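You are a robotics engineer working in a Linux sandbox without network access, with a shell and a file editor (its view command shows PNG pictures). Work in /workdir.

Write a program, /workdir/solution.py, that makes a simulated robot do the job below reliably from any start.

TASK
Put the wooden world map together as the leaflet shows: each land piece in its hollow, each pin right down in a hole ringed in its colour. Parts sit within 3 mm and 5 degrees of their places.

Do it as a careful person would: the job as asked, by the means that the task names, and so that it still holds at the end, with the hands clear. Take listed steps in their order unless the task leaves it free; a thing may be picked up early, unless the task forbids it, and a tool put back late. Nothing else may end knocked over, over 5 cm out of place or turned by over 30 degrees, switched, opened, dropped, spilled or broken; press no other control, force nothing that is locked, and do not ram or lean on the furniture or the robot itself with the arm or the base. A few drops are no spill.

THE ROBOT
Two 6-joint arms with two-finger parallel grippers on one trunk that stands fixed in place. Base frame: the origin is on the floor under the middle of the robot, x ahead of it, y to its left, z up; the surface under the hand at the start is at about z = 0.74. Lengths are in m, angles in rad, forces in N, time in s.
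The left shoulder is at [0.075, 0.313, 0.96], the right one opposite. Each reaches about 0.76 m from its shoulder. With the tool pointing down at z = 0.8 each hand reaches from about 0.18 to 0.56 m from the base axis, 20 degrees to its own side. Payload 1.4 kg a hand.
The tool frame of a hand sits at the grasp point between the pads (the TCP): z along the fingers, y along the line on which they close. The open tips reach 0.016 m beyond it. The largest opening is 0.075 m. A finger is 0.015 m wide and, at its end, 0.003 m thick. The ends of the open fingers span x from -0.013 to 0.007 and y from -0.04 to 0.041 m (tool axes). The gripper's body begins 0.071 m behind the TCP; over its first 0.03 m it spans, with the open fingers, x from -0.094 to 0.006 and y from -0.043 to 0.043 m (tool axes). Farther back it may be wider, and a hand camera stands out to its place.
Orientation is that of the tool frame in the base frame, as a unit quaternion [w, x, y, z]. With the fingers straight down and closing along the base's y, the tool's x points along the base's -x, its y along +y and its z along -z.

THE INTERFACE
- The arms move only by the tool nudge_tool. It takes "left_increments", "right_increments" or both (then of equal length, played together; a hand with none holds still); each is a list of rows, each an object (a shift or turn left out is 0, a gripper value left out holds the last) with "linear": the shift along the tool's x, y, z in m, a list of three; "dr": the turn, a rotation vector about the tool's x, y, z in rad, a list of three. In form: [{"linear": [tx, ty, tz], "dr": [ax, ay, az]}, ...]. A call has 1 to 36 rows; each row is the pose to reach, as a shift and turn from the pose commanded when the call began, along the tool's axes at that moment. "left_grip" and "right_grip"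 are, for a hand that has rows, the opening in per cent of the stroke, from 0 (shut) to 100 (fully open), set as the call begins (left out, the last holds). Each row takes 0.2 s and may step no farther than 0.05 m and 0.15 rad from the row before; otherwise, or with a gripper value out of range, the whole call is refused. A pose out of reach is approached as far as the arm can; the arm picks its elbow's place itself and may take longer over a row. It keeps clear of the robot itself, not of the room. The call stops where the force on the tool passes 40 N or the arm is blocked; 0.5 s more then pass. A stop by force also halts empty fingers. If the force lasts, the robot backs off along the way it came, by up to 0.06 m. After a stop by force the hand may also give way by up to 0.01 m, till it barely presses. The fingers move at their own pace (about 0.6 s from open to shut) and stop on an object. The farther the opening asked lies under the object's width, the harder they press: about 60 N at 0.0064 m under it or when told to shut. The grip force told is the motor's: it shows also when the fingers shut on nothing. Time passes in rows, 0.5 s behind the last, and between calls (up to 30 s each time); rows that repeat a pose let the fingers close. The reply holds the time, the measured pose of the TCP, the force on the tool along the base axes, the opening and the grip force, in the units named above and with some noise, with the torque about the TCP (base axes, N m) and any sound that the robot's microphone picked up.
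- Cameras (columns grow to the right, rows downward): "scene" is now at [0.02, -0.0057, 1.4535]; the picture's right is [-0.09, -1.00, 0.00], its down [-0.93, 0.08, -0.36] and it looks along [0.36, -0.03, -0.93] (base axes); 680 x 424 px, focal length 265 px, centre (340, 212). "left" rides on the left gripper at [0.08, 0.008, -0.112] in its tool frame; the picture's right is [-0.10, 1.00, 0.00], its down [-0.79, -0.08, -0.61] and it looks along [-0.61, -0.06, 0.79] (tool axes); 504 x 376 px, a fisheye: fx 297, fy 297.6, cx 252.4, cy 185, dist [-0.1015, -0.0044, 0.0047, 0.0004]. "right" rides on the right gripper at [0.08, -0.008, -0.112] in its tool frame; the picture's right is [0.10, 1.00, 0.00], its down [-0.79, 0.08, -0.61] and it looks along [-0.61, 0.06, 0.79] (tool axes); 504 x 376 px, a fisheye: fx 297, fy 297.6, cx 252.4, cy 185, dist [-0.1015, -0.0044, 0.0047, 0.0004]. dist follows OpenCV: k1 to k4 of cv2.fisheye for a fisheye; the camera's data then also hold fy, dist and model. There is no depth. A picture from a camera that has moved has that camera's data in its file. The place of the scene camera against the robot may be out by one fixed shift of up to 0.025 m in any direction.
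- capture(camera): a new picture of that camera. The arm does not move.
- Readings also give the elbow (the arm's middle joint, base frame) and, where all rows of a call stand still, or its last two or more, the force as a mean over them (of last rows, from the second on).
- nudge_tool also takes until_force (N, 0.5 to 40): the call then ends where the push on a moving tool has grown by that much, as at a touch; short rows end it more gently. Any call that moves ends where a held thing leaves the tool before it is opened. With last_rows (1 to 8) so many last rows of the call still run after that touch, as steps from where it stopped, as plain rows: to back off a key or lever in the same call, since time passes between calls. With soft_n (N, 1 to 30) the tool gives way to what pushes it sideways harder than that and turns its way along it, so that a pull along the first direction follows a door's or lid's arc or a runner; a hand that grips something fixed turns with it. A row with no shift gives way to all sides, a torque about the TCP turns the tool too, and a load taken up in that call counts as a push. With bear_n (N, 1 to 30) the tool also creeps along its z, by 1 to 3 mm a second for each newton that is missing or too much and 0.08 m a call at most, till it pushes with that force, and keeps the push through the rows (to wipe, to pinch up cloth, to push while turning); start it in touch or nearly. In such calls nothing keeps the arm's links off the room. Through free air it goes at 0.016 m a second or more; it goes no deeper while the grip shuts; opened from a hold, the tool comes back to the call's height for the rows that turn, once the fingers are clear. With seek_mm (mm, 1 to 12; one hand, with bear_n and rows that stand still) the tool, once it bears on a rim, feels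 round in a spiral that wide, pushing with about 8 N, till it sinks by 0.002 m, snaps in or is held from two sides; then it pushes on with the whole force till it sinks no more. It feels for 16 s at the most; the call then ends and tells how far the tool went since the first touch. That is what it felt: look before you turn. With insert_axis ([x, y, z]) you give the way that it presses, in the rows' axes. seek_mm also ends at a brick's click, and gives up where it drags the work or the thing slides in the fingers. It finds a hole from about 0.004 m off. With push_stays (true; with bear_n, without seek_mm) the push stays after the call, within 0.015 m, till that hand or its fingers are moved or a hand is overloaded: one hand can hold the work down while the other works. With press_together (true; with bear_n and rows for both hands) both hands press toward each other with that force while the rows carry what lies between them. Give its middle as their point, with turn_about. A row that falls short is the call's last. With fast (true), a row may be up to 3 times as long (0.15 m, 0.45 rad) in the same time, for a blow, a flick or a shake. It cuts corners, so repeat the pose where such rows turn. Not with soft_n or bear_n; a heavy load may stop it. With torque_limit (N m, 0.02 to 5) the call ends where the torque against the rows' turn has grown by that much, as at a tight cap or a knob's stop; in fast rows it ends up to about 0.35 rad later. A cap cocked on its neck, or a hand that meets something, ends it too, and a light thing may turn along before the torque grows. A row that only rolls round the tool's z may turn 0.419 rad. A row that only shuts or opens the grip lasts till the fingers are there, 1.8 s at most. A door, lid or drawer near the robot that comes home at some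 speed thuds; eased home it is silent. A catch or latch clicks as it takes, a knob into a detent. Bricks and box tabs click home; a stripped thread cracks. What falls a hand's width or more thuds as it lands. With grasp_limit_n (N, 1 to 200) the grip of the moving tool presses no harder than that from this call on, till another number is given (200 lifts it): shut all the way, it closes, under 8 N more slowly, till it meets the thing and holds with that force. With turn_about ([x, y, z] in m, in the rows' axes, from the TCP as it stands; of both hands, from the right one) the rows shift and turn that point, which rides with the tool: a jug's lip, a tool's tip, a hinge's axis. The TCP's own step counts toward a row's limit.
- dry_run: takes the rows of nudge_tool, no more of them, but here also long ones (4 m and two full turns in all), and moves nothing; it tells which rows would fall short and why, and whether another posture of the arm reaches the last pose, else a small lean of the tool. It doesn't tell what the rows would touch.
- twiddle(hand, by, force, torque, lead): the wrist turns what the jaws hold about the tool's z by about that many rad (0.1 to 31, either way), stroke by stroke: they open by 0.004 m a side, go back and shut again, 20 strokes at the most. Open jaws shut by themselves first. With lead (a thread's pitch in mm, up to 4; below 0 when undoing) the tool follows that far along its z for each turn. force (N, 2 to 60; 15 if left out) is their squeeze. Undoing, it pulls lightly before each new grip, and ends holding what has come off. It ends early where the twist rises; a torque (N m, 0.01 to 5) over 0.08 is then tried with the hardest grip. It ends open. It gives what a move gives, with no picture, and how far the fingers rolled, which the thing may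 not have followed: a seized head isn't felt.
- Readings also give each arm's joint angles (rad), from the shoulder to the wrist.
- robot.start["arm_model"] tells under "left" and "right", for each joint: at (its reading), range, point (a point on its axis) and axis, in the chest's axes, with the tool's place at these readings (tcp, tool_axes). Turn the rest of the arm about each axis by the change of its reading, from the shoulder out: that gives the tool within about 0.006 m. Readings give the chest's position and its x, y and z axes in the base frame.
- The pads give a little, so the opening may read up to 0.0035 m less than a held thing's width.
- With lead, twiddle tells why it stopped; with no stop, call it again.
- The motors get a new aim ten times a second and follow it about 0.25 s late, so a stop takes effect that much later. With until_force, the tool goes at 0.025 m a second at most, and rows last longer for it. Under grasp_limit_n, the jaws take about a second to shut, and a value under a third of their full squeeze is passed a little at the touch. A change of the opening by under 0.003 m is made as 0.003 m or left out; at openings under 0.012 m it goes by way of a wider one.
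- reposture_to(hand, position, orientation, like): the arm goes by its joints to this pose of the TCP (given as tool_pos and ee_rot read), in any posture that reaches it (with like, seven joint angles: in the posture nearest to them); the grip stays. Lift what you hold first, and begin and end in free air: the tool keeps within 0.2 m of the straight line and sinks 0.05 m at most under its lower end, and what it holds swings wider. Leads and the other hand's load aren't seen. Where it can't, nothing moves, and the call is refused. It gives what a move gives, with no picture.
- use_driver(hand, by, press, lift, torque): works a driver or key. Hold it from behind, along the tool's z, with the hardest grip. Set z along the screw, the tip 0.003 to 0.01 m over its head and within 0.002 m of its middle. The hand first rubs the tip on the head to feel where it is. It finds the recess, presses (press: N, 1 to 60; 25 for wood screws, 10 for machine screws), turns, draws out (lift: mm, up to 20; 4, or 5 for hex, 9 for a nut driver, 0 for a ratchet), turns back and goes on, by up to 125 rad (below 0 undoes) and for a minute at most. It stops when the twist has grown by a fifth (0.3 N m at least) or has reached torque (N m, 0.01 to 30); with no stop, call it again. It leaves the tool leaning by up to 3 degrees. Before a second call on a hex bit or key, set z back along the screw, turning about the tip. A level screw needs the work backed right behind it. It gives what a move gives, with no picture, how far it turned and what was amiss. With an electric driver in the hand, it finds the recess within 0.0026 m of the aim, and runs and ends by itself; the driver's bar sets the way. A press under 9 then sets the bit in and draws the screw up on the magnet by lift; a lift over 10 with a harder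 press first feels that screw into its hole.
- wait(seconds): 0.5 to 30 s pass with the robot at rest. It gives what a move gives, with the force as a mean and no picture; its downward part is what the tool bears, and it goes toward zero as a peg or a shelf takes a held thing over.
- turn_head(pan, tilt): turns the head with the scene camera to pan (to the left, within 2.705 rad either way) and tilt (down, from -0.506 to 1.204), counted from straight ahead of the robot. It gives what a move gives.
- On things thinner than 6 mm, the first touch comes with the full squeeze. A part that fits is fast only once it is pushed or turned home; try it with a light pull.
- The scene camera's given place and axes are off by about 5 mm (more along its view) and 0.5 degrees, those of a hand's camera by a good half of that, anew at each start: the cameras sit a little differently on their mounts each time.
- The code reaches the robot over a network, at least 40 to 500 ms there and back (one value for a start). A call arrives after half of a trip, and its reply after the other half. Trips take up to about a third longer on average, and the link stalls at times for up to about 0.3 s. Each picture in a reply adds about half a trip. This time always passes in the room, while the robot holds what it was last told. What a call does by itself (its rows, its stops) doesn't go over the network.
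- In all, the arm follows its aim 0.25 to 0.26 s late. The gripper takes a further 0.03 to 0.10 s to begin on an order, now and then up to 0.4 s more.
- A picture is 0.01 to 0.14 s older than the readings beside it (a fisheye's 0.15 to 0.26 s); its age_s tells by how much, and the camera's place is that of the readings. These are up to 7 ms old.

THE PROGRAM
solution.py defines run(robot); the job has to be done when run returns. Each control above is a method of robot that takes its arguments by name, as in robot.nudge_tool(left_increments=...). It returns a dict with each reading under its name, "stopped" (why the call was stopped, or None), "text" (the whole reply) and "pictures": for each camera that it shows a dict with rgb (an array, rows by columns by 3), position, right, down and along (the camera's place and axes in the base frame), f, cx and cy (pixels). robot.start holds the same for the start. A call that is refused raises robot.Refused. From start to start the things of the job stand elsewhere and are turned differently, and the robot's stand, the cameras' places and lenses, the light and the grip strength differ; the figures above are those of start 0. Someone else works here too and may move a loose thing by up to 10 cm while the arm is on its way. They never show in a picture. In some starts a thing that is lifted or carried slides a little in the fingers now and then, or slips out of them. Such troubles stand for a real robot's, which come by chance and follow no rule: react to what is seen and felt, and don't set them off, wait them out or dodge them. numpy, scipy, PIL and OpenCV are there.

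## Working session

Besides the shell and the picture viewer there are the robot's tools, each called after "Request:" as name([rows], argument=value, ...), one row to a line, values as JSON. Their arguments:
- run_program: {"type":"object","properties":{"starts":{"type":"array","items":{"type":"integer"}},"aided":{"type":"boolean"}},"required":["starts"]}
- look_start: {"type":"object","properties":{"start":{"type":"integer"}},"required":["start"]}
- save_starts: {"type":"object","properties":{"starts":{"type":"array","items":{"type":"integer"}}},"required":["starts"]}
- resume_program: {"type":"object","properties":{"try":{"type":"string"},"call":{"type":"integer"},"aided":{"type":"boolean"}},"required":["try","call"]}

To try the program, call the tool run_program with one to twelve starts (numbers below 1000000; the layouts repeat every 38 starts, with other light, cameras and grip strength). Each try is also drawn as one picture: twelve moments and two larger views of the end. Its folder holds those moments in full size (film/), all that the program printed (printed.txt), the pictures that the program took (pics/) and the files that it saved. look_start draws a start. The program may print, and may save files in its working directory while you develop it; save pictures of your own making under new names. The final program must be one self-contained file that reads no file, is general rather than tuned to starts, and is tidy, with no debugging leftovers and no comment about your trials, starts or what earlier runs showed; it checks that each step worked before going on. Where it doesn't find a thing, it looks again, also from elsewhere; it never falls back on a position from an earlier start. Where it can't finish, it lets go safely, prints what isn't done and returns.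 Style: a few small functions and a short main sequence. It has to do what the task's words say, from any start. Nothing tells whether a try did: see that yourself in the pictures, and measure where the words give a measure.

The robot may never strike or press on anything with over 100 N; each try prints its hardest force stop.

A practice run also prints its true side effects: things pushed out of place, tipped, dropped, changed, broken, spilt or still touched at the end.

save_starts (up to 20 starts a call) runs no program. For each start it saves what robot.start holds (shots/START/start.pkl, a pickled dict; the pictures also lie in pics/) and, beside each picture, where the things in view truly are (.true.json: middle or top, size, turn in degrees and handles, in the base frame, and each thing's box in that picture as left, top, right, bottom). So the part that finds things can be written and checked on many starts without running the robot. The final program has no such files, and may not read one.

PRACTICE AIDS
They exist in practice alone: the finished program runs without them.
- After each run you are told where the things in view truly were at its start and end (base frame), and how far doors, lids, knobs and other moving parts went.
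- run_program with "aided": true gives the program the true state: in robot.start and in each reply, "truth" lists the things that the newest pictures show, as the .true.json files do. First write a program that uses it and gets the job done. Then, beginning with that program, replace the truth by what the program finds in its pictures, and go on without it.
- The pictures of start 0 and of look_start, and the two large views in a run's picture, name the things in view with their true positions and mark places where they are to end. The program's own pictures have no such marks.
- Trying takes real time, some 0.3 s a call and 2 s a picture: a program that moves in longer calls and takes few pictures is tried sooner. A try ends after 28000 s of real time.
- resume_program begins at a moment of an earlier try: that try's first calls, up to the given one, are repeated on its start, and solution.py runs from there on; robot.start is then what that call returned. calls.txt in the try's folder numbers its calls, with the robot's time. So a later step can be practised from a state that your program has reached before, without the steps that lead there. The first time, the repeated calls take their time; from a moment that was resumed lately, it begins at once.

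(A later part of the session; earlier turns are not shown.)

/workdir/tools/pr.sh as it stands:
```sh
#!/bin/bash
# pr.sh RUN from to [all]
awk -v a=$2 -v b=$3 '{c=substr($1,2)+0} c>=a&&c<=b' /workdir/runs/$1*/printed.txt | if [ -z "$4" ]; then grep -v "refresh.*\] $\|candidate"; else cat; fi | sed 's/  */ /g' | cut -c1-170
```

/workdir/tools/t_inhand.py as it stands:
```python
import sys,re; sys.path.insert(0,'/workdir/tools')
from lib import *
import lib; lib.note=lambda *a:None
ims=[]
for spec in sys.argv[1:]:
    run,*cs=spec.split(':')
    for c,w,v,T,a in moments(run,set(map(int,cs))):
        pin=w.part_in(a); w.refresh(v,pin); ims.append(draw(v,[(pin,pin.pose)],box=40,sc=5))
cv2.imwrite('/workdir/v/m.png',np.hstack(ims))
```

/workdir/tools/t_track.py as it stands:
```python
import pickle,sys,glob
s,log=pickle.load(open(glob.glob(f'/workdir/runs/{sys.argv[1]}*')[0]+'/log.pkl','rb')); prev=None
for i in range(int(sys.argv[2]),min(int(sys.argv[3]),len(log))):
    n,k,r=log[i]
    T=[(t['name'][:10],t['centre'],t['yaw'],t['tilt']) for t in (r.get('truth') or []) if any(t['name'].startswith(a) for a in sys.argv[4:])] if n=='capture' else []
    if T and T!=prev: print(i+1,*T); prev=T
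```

```bash
cd /workdir && python tools/t_inhand.py 029_start322:390:438:440 029_start318:382
```

```text
(no output)
```

View /workdir/v/m.png

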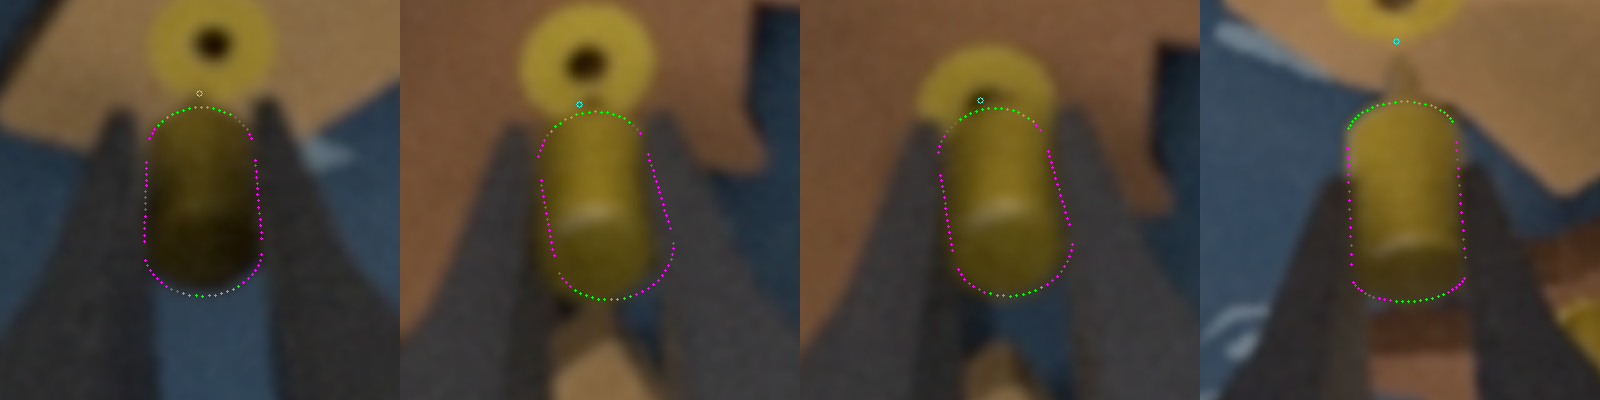

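```bash
cd /workdir && tools/pr.sh 029_start318 366 382 all | cut -c1-140; python tools/t_track.py 029_start318 360 384 yellow "pin hol" | cut -c1-220;  tools/pr.sh 029_start322 422 438 all | cut -c1-140; python tools/t_track.py 029_start322 420 440 yellow "pin hol" | cut -c1-220
```

```text
 [366 p124 t831] refresh board 0.99 [ 0.65 2.15 -1.74 8.81 -2.53 -7.61] 
 [366 p124 t831] refresh Asia 1.00 [ 0.1 0.41 -0.28 -0.59 -1.09 -0.39] 
 [366 p124 t831] refresh yellow pin 1.00 [-0.05 -0.01 0. 0.15 -0.17 0.02] 
 [366 p124 t831] CHECK yellow pin [-0. 0.05 0. ] app 0.0 top 0.0 ang 47 T[0.401, -0.246] [0.756, 0.786] t0
 [366 p124 t831] refresh board 0.99 [-0.01 -0. -0.01 0.16 -0.04 -0.21] 
 [366 p124 t831] refresh Asia 1.00 [ 0.01 0.1 -0.06 0. 0.02 0.03] 
 [366 p124 t831] refresh yellow pin 1.00 [-0.03 0.02 0.03 -0.04 0.11 0.02] 
 [366 p124 t831] BRING yellow pin hole in Africa cpu 27
 [366 p124 t831] plan yellow pin left to hole in Africa [ 0.33 -0.2 ] cost 1.13 hold 3 lean 0.44 leeway 0.0
 [370 p125 t845] refresh pin holder 1.00 [ -0.79 -0.15 -0.22 1.84 2.97 -10. ] 
 [370 p125 t845] refresh yellow pin 1.00 [-0.36 -0.13 -0.34 0.06 -0.91 0.05] 
 [371 p125 t846] at [-1.35 0.46 -2. 3.11 -2.97 -1.62] [-3.1 0.9 -0.4]
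 [372 p126 t846] refresh pin holder 1.00 [ 0.03 -0.46 -0.41 -2.45 -2.09 -1.89] 
 [372 p126 t846] refresh yellow pin 1.00 [ 0.14 -0.11 -0.12 0.77 0.28 -0.01] 
 [375 p126 t850] at [-0.98 0.43 -0.71 -1.01 -4.39 -0.75] [0.4 0.8 0.1]
 [376 p126 t852] width 12.0 10.5
 [377 p127 t852] refresh pin holder 1.00 [ 0.48 -0. 0.18 -1.23 -1.27 6.04] 
 [377 p127 t852] refresh yellow pin 0.00 [ 0.22 0.24 0.45 -0.83 0.63 -0. ] 
 [377 p127 t852] refresh yellow pin 0.00 [ 0.22 0.24 0.45 -0.83 0.63 -0. ] 
 [377 p127 t852] refresh yellow pin UNSEEN
 [380 p128 t860] refresh yellow pin 0.75 [-0.22 0.1 -0.38 0.1 -0.14 0. ] 
 [380 p128 t860] refresh board 0.96 [-3.01 -0.13 2.75 0.91 8.84 9.41] 
 [380 p128 t860] refresh Africa 1.00 [ 0.65 0.31 -0.69 -0.25 -0.84 0.86] 
 [382 p129 t862] refresh yellow pin 1.00 [ 0.15 -0.14 0.09 0.36 0.1 0. ] 
 [382 p129 t862] refresh board 0.93 [ 0.08 0.17 0.36 -0.47 -3.23 1. ] 
 [382 p129 t862] refresh Africa 1.00 [ 0.09 -0.03 -0.07 2.46 0.98 1.05] 
 [382 p129 t862] INSERT yellow pin [ 0.34 -0.57 18.11] [ 3.24 -3.2 -4.36] [ 0.2 -0.6 0.3] T[0.336, -0.188] [0.774, 0.806] t5
366 ('yellow map', [0.401, -0.246, 0.771], -109.0, 0) ('yellow map', [0.615, 0.122, 0.761], -65.0, 0)
377 ('yellow map', [0.401, -0.246, 0.771], -109.0, 0) ('yellow map', [0.614, 0.124, 0.762], -69.0, 5)
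380 ('yellow map', [0.401, -0.246, 0.771], -109.0, 0) ('yellow map', [0.336, -0.188, 0.802], -114.0, 5)
382 ('yellow map', [0.401, -0.246, 0.771], -109.0, 0) ('yellow map', [0.336, -0.188, 0.79], -113.0, 5)
384 ('yellow map', [0.401, -0.246, 0.771], -109.0, 0) ('yellow map', [0.336, -0.187, 0.78], -113.0, 5)
 [422 p135 t1041] refresh board 0.90 [ 2.03 -0.33 -0.57 -13.42 -6.34 -2.09] 
 [422 p135 t1041] refresh Africa 1.00 [ 0.17 0.76 -0.6 4.84 3.98 0.89] 
 [422 p135 t1041] refresh yellow pin 1.00 [ 0.3 0.25 -0.5 -0.23 0.08 0.09] 
 [422 p135 t1041] CHECK yellow pin [-0.21 0.33 -0.5 ] app 0.5 top -0.4 ang 47 T[0.369, -0.115] [0.756, 0.786] t0
 [422 p135 t1041] refresh board 0.94 [-0.03 -0.08 0.02 0.64 -0.24 0.5 ] 
 [422 p135 t1041] refresh Africa 1.00 [ 0.02 0.1 0.01 -0.29 0.2 0.06] 
 [422 p135 t1041] refresh yellow pin 1.00 [-0.12 0.19 0.24 0.33 -0.74 0.07] 
 [422 p135 t1041] BRING yellow pin hole in Asia cpu 28
 [422 p135 t1041] plan yellow pin left to hole in Asia [ 0.29 -0.06] cost 0.12 hold 0 lean 0.02 leeway 0.0
 [425 p136 t1055] refresh pin holder 0.82 [ 0.2 0.45 -1.76 -13.11 0.03 0.9 ] 
 [425 p136 t1055] refresh yellow pin 1.00 [-0.11 -0.86 -0.31 0.42 1.19 0.09] 
 [426 p136 t1057] at [-0.64 -2.04 -3.03 4.83 0.88 -1.97] [-0.3 0.5 0.2]
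 [427 p137 t1057] refresh pin holder 0.98 [-0.07 -0. -0.28 -8.74 -1.76 1.85] 
 [427 p137 t1057] refresh yellow pin 1.00 [-0.17 -0.08 -0.06 -0.43 0.44 0.23] 
 [431 p137 t1063] at [-0.9 -0.48 -0.8 0.71 -4.99 0.71] [ 4.3 -1.5 -1. ]
 [432 p137 t1064] width 12.0 11.0
 [433 p138 t1064] refresh pin holder 0.99 [ 0.69 -0.74 1.15 18.59 -6.64 -6.91] 
 [433 p138 t1064] refresh yellow pin 0.00 [ 0.28 0.94 0.37 0.01 -1.63 -0. ] 
 [433 p138 t1064] refresh yellow pin 0.58 [ -0.75 0.4 0.69 102.23 -55.29 4.4 ] 
 [436 p139 t1072] refresh yellow pin 0.73 [ 1.36 0.15 -1.67 0.13 0.44 0. ] 
 [436 p139 t1072] refresh board 0.92 [ 2.11 1.2 0.45 -2.75 0.06 -5.32] 
 [436 p139 t1072] refresh Asia 0.97 [-0.07 -0.23 -0.33 -2.12 -0.06 -4.19] 
 [438 p140 t1075] refresh yellow pin 0.64 [-0.09 0.67 0.95 -1. 0.72 -0. ] 
 [438 p140 t1075] refresh board 0.94 [ 0.34 -0.57 -0.11 -1.64 -1.09 1.51] 
 [438 p140 t1075] refresh Asia 0.96 [ 0.01 -0.06 -0.09 -0.23 1.08 -0.4 ] 
 [438 p140 t1075] INSERT yellow pin [-0.71 -2.26 18.45] [-0.25 -6.31 2.33] [-0.5 -0.1 0.1] T[0.31, -0.051] [0.774, 0.806] t7
422 ('yellow map', [0.369, -0.115, 0.771], -16.0, 0) ('yellow map', [0.506, 0.151, 0.761], -94.0, 0)
436 ('yellow map', [0.369, -0.115, 0.771], -16.0, 0) ('yellow map', [0.309, -0.053, 0.806], 174.0, 7)
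438 ('yellow map', [0.369, -0.115, 0.771], -16.0, 0) ('yellow map', [0.31, -0.051, 0.79], 174.0, 7)
440 ('yellow map', [0.369, -0.115, 0.771], -16.0, 0) ('yellow map', [0.311, -0.048, 0.783], 174.0, 7)
```

```bash
cd /workdir && cat tools/x_sync.py; grep -v "refresh\|survey" runs/030*/printed.txt | sed 's/  */ /g' | cut -c1-260 | head -40
```

```text
def _run(robot):
    work = Workplace(robot); work.park()
    for arm in work.arms:
        def bias():
            for q in ([0, 0.9, 0.9, 1.0, 0, 1.5], [-0.7 * arm.side, 0.3, 1.7, 0.9, 0, -1.5]):
                q = np.array(q); b = []
                for s in (1, -1):
                    arm.go([q + s * 0.07 * np.array([1, 1, -1, 1, 1, 1]), q], 0.035); b.append(forward(arm.base, arm.joints)[:3, 3] - forward(arm.base, arm.aim)[:3, 3]); j = arm.joints - arm.aim
                print('  bias', np.mean(b, 0) * 1000, 'band', (b[0] - b[1]) * 500, j * 1000)
        def sync():
            pose = forward(arm.base, arm.joints); before = arm.joints; t = arm.time
            r = robot.reposture_to(hand=arm.name, position=pose[:3, 3].tolist(), orientation=np.roll(Rotation.from_matrix(pose[:3, :3]).as_quat(), 1).tolist(), like=REC.last[arm.name + '_joint angles'])
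            arm.take(r); arm.aim = before
            print('SYNC', (arm.joints - before) * 1000, arm.time - t, [l for l in r['text'].splitlines() if not re.match(r'(left|right|chest|head|time)', l)])
        bias(); sync(); bias()
        arm.aim = arm.aim + 0.02
        bias(); sync(); bias()
        work.unparked = [arm]; work.park()
 bias [-0.29 0.34 -1.16] band [ 0.2 0.45 -2.65] [ 0.72 -7.33 8.92 -5.55 -3.14 -4.05]
 bias [-0.29 0.17 -0.29] band [ 0.7 0.9 -0.85] [-2.88 -3.56 2.82 -1.24 -0.26 0.33]
SYNC [ 0.03 -1.08 1.6 -1.58 -2.61 0.29] 1.0 []
 bias [ 0.06 0.19 -0.11] band [-0.45 0.7 -2.8 ] [ -0.56 0.8 -11.29 7.87 -1.26 -3.11]
 bias [-0.29 0.17 -0.94] band [ 0.7 0.4 -0.9] [-0.9 -4.16 5.59 -2.75 -2.78 -3.14]
 bias [ 10.46 -27.61 12.94] band [-0.15 0.2 -2.05] [-34.56 33.76 -99.69 27.07 -49.41 3.95]
 bias [ 2.01 -16.28 14.16] band [ 0.2 0.45 -0.8 ] [-18.86 -24.75 -14.63 -23.51 -23.55 -28.02]
SYNC [-1.19 0.36 -0.87 0.48 0.36 1.14] 0.7999999999999972 []
 bias [ 0.06 -1.46 -0.71] band [ 0.25 0.15 -2.8 ] [-3.6 -3.15 -2.29 2.97 2.32 -2.07]
 bias [ 0.41 -0.13 -0.39] band [ 0.6 1. -0.65] [-3.89 -1.57 2.47 -4.54 3.43 -0.91]
 bias [-0.89 0.39 0.09] band [-0.3 0.7 -3.4] [ -0.24 -14.51 15.2 -8.9 -1.08 -0.58]
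 bias [ 0.01 -0.11 -0.64] band [-0.95 0.9 -0.8 ] [-3.16 -0.13 -0.64 1.31 -0.77 -1.51]
SYNC [ 0.09 -1.64 0.41 0.23 -1.57 1.95] 0.7999999999999972 []
 bias [-1.09 -0.31 -0.11] band [-0.2 0.5 -3.8] [ -2.01 -15.8 16.21 -8.69 1.82 -2.19]
 bias [-0.49 -0.11 -0.04] band [-0.65 0.1 -1.5 ] [ 0.26 -3.49 -1.06 2.33 -2.24 -2.89]
 bias [ 2.21 -12.16 20.24] band [-0.3 0.25 -4.15] [-27.9 -57.05 23.15 -31.09 18.62 -27.91]
 bias [16.16 -1.01 13.61] band [-1.1 0.5 -1.15] [-20.41 -23.85 -15.22 -23.92 -23.5 -22.71]
SYNC [-1.37 -0.02 0.43 -0.44 0.41 1.31] 0.8999999999999773 []
 bias [-0.44 -0.31 -1.21] band [-0.45 0.1 -3.3 ] [-0.8 -4.48 0.92 -0.5 0.16 -3.11]
 bias [-0.79 -0.51 -0.99] band [-0.75 0.3 -0.85] [-0.61 -4.68 7.02 -4.79 -2.12 -2.82]
 
real 168 s, cpu 1 s, setbacks 0 undone []
```

```bash
cd /workdir && grep -H "SHORT\|RESYNC\|STOPPED" runs/02[5-9]*/printed.txt | sed 's/  */ /g; s/runs.//; s/.printed.txt//' | cut -c1-170 | head -50
```

```text
025_start239: [181 p70 t434] RESYNC [-22.61 1.26 -21.95 -29.99 -89.42 11.53]
025_start239: [182 p70 t436] RESYNC [-22.62 7.8 -22.69 -30.74 -97.4 5.31]
025_start255: [314 p112 t644] SHORT out of reach, approached as far as the arm can: row 7
025_start255: [319 p113 t651] RESYNC [ 6.99 -2.98 -0.67 12.61 32.53 -9.82]
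025_start255: [372 p128 t757] SHORT out of reach, approached as far as the arm can: row 19
025_start255: [378 p129 t767] RESYNC [ 5.26 1.18 5.68 1.4 28.83 -3.1 ]
025_start263: [87 p35 t220] SHORT out of reach, approached as far as the arm can: row 5
025_start263: [89 p36 t223] SHORT out of reach, approached as far as the arm can: row 8
025_start263: [262 p93 t607] SHORT out of reach, approached as far as the arm can: row 15
025_start263: [268 p94 t618] RESYNC [12.47 -0.94 10.37 4.83 19.23 -3.45]
025_start263: [272 p95 t625] SHORT out of reach, approached as far as the arm can: row 15
025_start263: [273 p95 t628] SHORT out of reach, approached as far as the arm can: row 9
025_start263: [275 p95 t633] RESYNC [ -2.66 -9.84 -1.23 36.41 -3.26 -24.26]
025_start263: [325 p109 t760] RESYNC [ 5.72 -1.28 5.59 4.65 22.79 0.63]
025_start263: [522 p169 t1274] SHORT out of reach, approached as far as the arm can: row 16
025_start263: [523 p169 t1276] SHORT out of reach, approached as far as the arm can: row 8
025_start263: [525 p169 t1282] RESYNC [ -1.14 -9.22 0.72 29.53 -3.11 -18.88]
026_start263: [29] STOPPED stopped in row 6 (right hand): the arm was blocked (hand on something outside); the commanded pose is now the measured one
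026_start263: [32 p11 t1306] RESYNC [14.82 0.35 -7.66 2.02 60.75 -3.54]
026_start263: [75] STOPPED stopped in row 6 (right hand): the arm was blocked (hand on something outside); the commanded pose is now the measured one
026_start263: [78 p27 t1388] RESYNC [ 23.03 -0.83 -9.65 6.77 103.99 -2.37]
027_start246: [305] STOPPED stopped in row 4 (left hand): the held thing left the tool; the commanded pose is now the measured one
027_start246: [358] STOPPED stopped in row 22 (right hand): the arm was blocked; the commanded pose is now the measured one
027_start246: [363 p120 t830] RESYNC [17.26 0.01 -9.99 6.83 69.84 22.24]
027_start293: [305 p110 t682] SHORT out of reach, approached as far as the arm can: row 7
027_start293: [363 p126 t807] SHORT out of reach, approached as far as the arm can: row 19
027_start293: [369 p127 t819] RESYNC [ 4.03 -0.39 9.48 -4.09 31.34 -0.98]
027_start293: [445 p147 t991] SHORT out of reach, approached as far as the arm can: row 18
027_start293: [451 p148 t1003] RESYNC [ 4.94 1.73 5.37 3.07 31.04 0.13]
027_start293: [676 p216 t1521] RESYNC [23.98 0.29 73.78 -2.73 87.08 0.82]
027_start301: [241 p86 t584] SHORT out of reach, approached as far as the arm can: row 15
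027_start301: [248 p87 t607] RESYNC [ 3.5 2.57 -10.34 -2.42 -22.02 -12.07]
027_start301: [322 p107 t803] SHORT out of reach, approached as far as the arm can: row 7
027_start301: [322 p107 t803] RESYNC [ -8.64 -6.51 -32.84 3.57 -6.39 5. ]
027_start301: [323 p107 t805] RESYNC [-25.72 -3.95 -19.58 -0.58 -93.89 12.59]
029_start318: [317 p112 t717] SHORT out of reach, approached as far as the arm can: row 14
029_start318: [322 p113 t725] RESYNC [ 8.12 -0.36 0.32 1.9 33.96 -0.08]
029_start321: [228 p89 t506] SHORT out of reach, approached as far as the arm can: row 16
029_start321: [228 p89 t506] RESYNC [ -2.88 2.3 -2.04 -38.36 35.27 178.5 ]
029_start331: [206] STOPPED stopped in row 7 (left hand): the held thing left the tool; the commanded pose is now the measured one
029_start331: [267 p98 t618] SHORT out of reach, approached as far as the arm can: row 1
029_start331: [268 p98 t622] RESYNC [ 26.53 -15.43 -29.22 58.57 -23.16 32.84]
029_start331: [269 p98 t624] RESYNC [ 17.5 -12.38 -20.69 84.6 38.03 42.26]
029_start331: [389 p139 t845] SHORT out of reach, approached as far as the arm can: row 6
029_start331: [394 p140 t852] RESYNC [ 4.74 -2.68 -1.41 6.73 23.56 -13.99]
029_start331: [445 p155 t958] SHORT out of reach, approached as far as the arm can: row 15
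029_start331: [451 p156 t970] RESYNC [ 3.36 0.77 6.55 0.22 25.75 1.7 ]
029_start331: [529 p175 t1130] SHORT out of reach, approached as far as the arm can: row 14
029_start331: [535 p176 t1141] RESYNC [ 4.99 -0.19 6.91 -5.02 30.23 -1.39]
029_start331: [672 p216 t1419] RESYNC [-12.02 -0.59 -2.79 1.88 -34.56 2.56]
```

```bash
cd /workdir && cat tools/t_bias.py; python tools/t_bias.py 027 029 | tail -30 | cut -c1-200
```

```text
import sys,re,glob,pickle
import numpy as np
from scipy.spatial.transform import Rotation as Ro
rows=[]
for d in sorted(sum([glob.glob('/workdir/runs/'+a+'*') for a in sys.argv[1:]],[])):
    cur=None; s,log=pickle.load(open(d+'/log.pkl','rb'))
    for l in open(d+'/printed.txt'):
        m=re.search(r'plan (\w+ pin) (\w+) to hole in (\w+).*hold (\d+) lean ([\d.]+)',l)
        if m: cur=[d[-12:].replace('start','').split('/')[-1],m[3][:3],int(m[4]),m[2],[]]; rows.append(cur)
        elif ' plan ' in l: cur=None
        if 'INSERT' in l and cur:
            c=int(re.search(r'\[(\d+) ',l)[1]); R=Ro.from_quat(np.roll(log[c-2][2][cur[3]+'_ee_rot'],-1)).as_matrix()
            v=R@[-0.55,0,0.83]; u=v[:2]/np.hypot(*v[:2]); o=np.array(re.search(r'pin \[(.*?)\]',l)[1].split(),float)
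            cur[4].append((np.degrees(np.arccos(-v[2])),o[:2]@u,o[1]*u[0]-o[0]*u[1],o[2]))
rows=[r for r in rows if len(r[4])>1]
for lo,hi in ((0,25),(25,40),(40,55),(55,64)):
    q=np.array([next(o for o in r[4] if o[3]<9.6) for r in rows if lo<=r[4][0][0]<hi and min(o[3] for o in r[4])<9.6]); f=[r[4][1][3]<9.6 for r in rows if lo<=r[4][0][0]<hi]
    if len(q): print(lo,hi,len(q),'first %.2f'%np.mean(f),'along %.1f+-%.1f across %.1f+-%.1f'%(np.median(q[:,1]),q[:,1].std(),np.median(q[:,2]),q[:,2].std()))
for r in sorted(rows,key=lambda r:r[4][0][0]):
    if r[4][0][0]>=64: print(r[0],r[1],r[2],r[3][0],'%.0f'%r[4][0][0],' '.join('%.1f,%.1f/%.0f'%o[1:] for o in r[4][:7]))
027_301 Eur 3 l 65 -0.1,-1.0/20 0.2,-0.6/8 -0.1,0.1/-1
027_228 Asi 4 l 67 0.2,-0.7/17 -0.2,0.0/9 -0.6,-0.1/-0
027_228 Aus 4 l 67 0.8,0.7/18 0.7,0.4/9 -0.8,0.2/0
029_323 Asi 4 l 68 -0.8,0.7/18 -0.4,0.2/7 -0.8,0.6/-2
027_293 Asi 4 r 69 1.1,-1.2/15 1.3,-0.2/-0 1.2,-0.8/-1
029_331 Aus 4 r 69 2.1,-0.1/15 0.9,0.1/7 0.6,-0.1/-1
029_331 Asi 4 r 69 1.4,0.8/16 -0.1,-0.2/8 -0.4,-0.4/-0
027_293 Aus 4 r 69 0.7,0.5/17 2.6,0.4/-3 2.0,0.1/-3
027_293 Asi 4 r 69 4.0,-1.4/20 0.9,-0.1/6 0.4,-0.4/-1
029_323 Aus 4 l 69 0.7,-2.7/19 -0.1,0.2/8 0.2,-0.1/-1
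027_253 Asi 4 l 70 0.8,0.5/16 0.6,0.3/8 0.1,0.4/-2
027_253 Eur 4 l 70 0.5,-0.2/17 0.8,-0.2/8 0.1,-0.7/-1
029_331 Asi 4 r 70 3.9,-0.2/19 -0.5,-0.2/9 -0.4,0.4/-0
027_293 Eur 4 l 70 -0.6,-1.1/17 11.8,-0.2/12 -0.7,-0.2/9 -0.5,-0.1/-2
029_322 Nor 4 l 71 -1.2,2.5/14 4.0,-0.8/12 1.1,-0.4/15 3.6,-0.9/12 -0.5,0.0/7 -0.7,-0.2/-1
027_246 Sou 4 l 72 -3.3,-0.8/15 1.4,-0.2/8 0.7,0.1/-1
027_246 Nor 4 l 72 -1.0,1.2/14 12.4,-0.2/7 11.5,-0.4/11 10.6,-0.9/16 8.9,-1.0/23 6.9,-1.3/28 5.8,-1.3/31
029_318 Eur 7 l 73 -1.1,0.9/16 3.0,0.5/12 -1.1,-0.3/7 -1.0,-0.3/-1
027_301 Asi 4 l 73 1.1,7.3/12 12.3,3.8/12 -0.4,0.2/9 -0.5,-0.3/-0
029_318 Asi 7 l 74 -0.3,-1.7/18 -0.4,-0.0/8 -1.0,-0.2/-0
027_253 Asi 7 l 75 0.2,-1.9/14 -0.3,-0.1/9 -0.5,0.1/-0
027_253 Aus 7 l 76 0.8,-2.8/15 0.6,0.3/7 0.6,0.3/-1
029_318 Aus 8 l 79 0.4,-2.2/17 0.4,-0.7/9 0.0,-0.2/-0
027_301 Aus 7 l 80 0.1,1.3/20 1.8,0.3/8 0.7,0.2/2
029_318 Asi 8 r 81 0.0,-1.2/16 -0.4,-0.2/8 -1.0,0.1/-0
029_331 pin 9 l 85 -1.5,1.9/16 4.0,-1.3/12 -0.5,-1.8/16 4.7,-2.5/12 1.8,-1.3/16 4.5,-0.9/12 1.3,-0.3/18
029_331 pin 9 l 85 1.5,1.1/17 -2.2,0.1/0
027_293 pin 9 l 85 -0.6,0.8/15 14.7,1.6/12 -1.1,1.2/0
027_293 pin 9 l 85 -0.6,-0.3/16 12.6,-0.7/11 -1.4,0.2/-3
029_331 Eur 9 l 86 -0.4,1.8/18 2.6,1.2/12 1.7,-0.1/12 1.7,-0.4/12 -3.2,0.2/9 -3.9,0.3/0
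```

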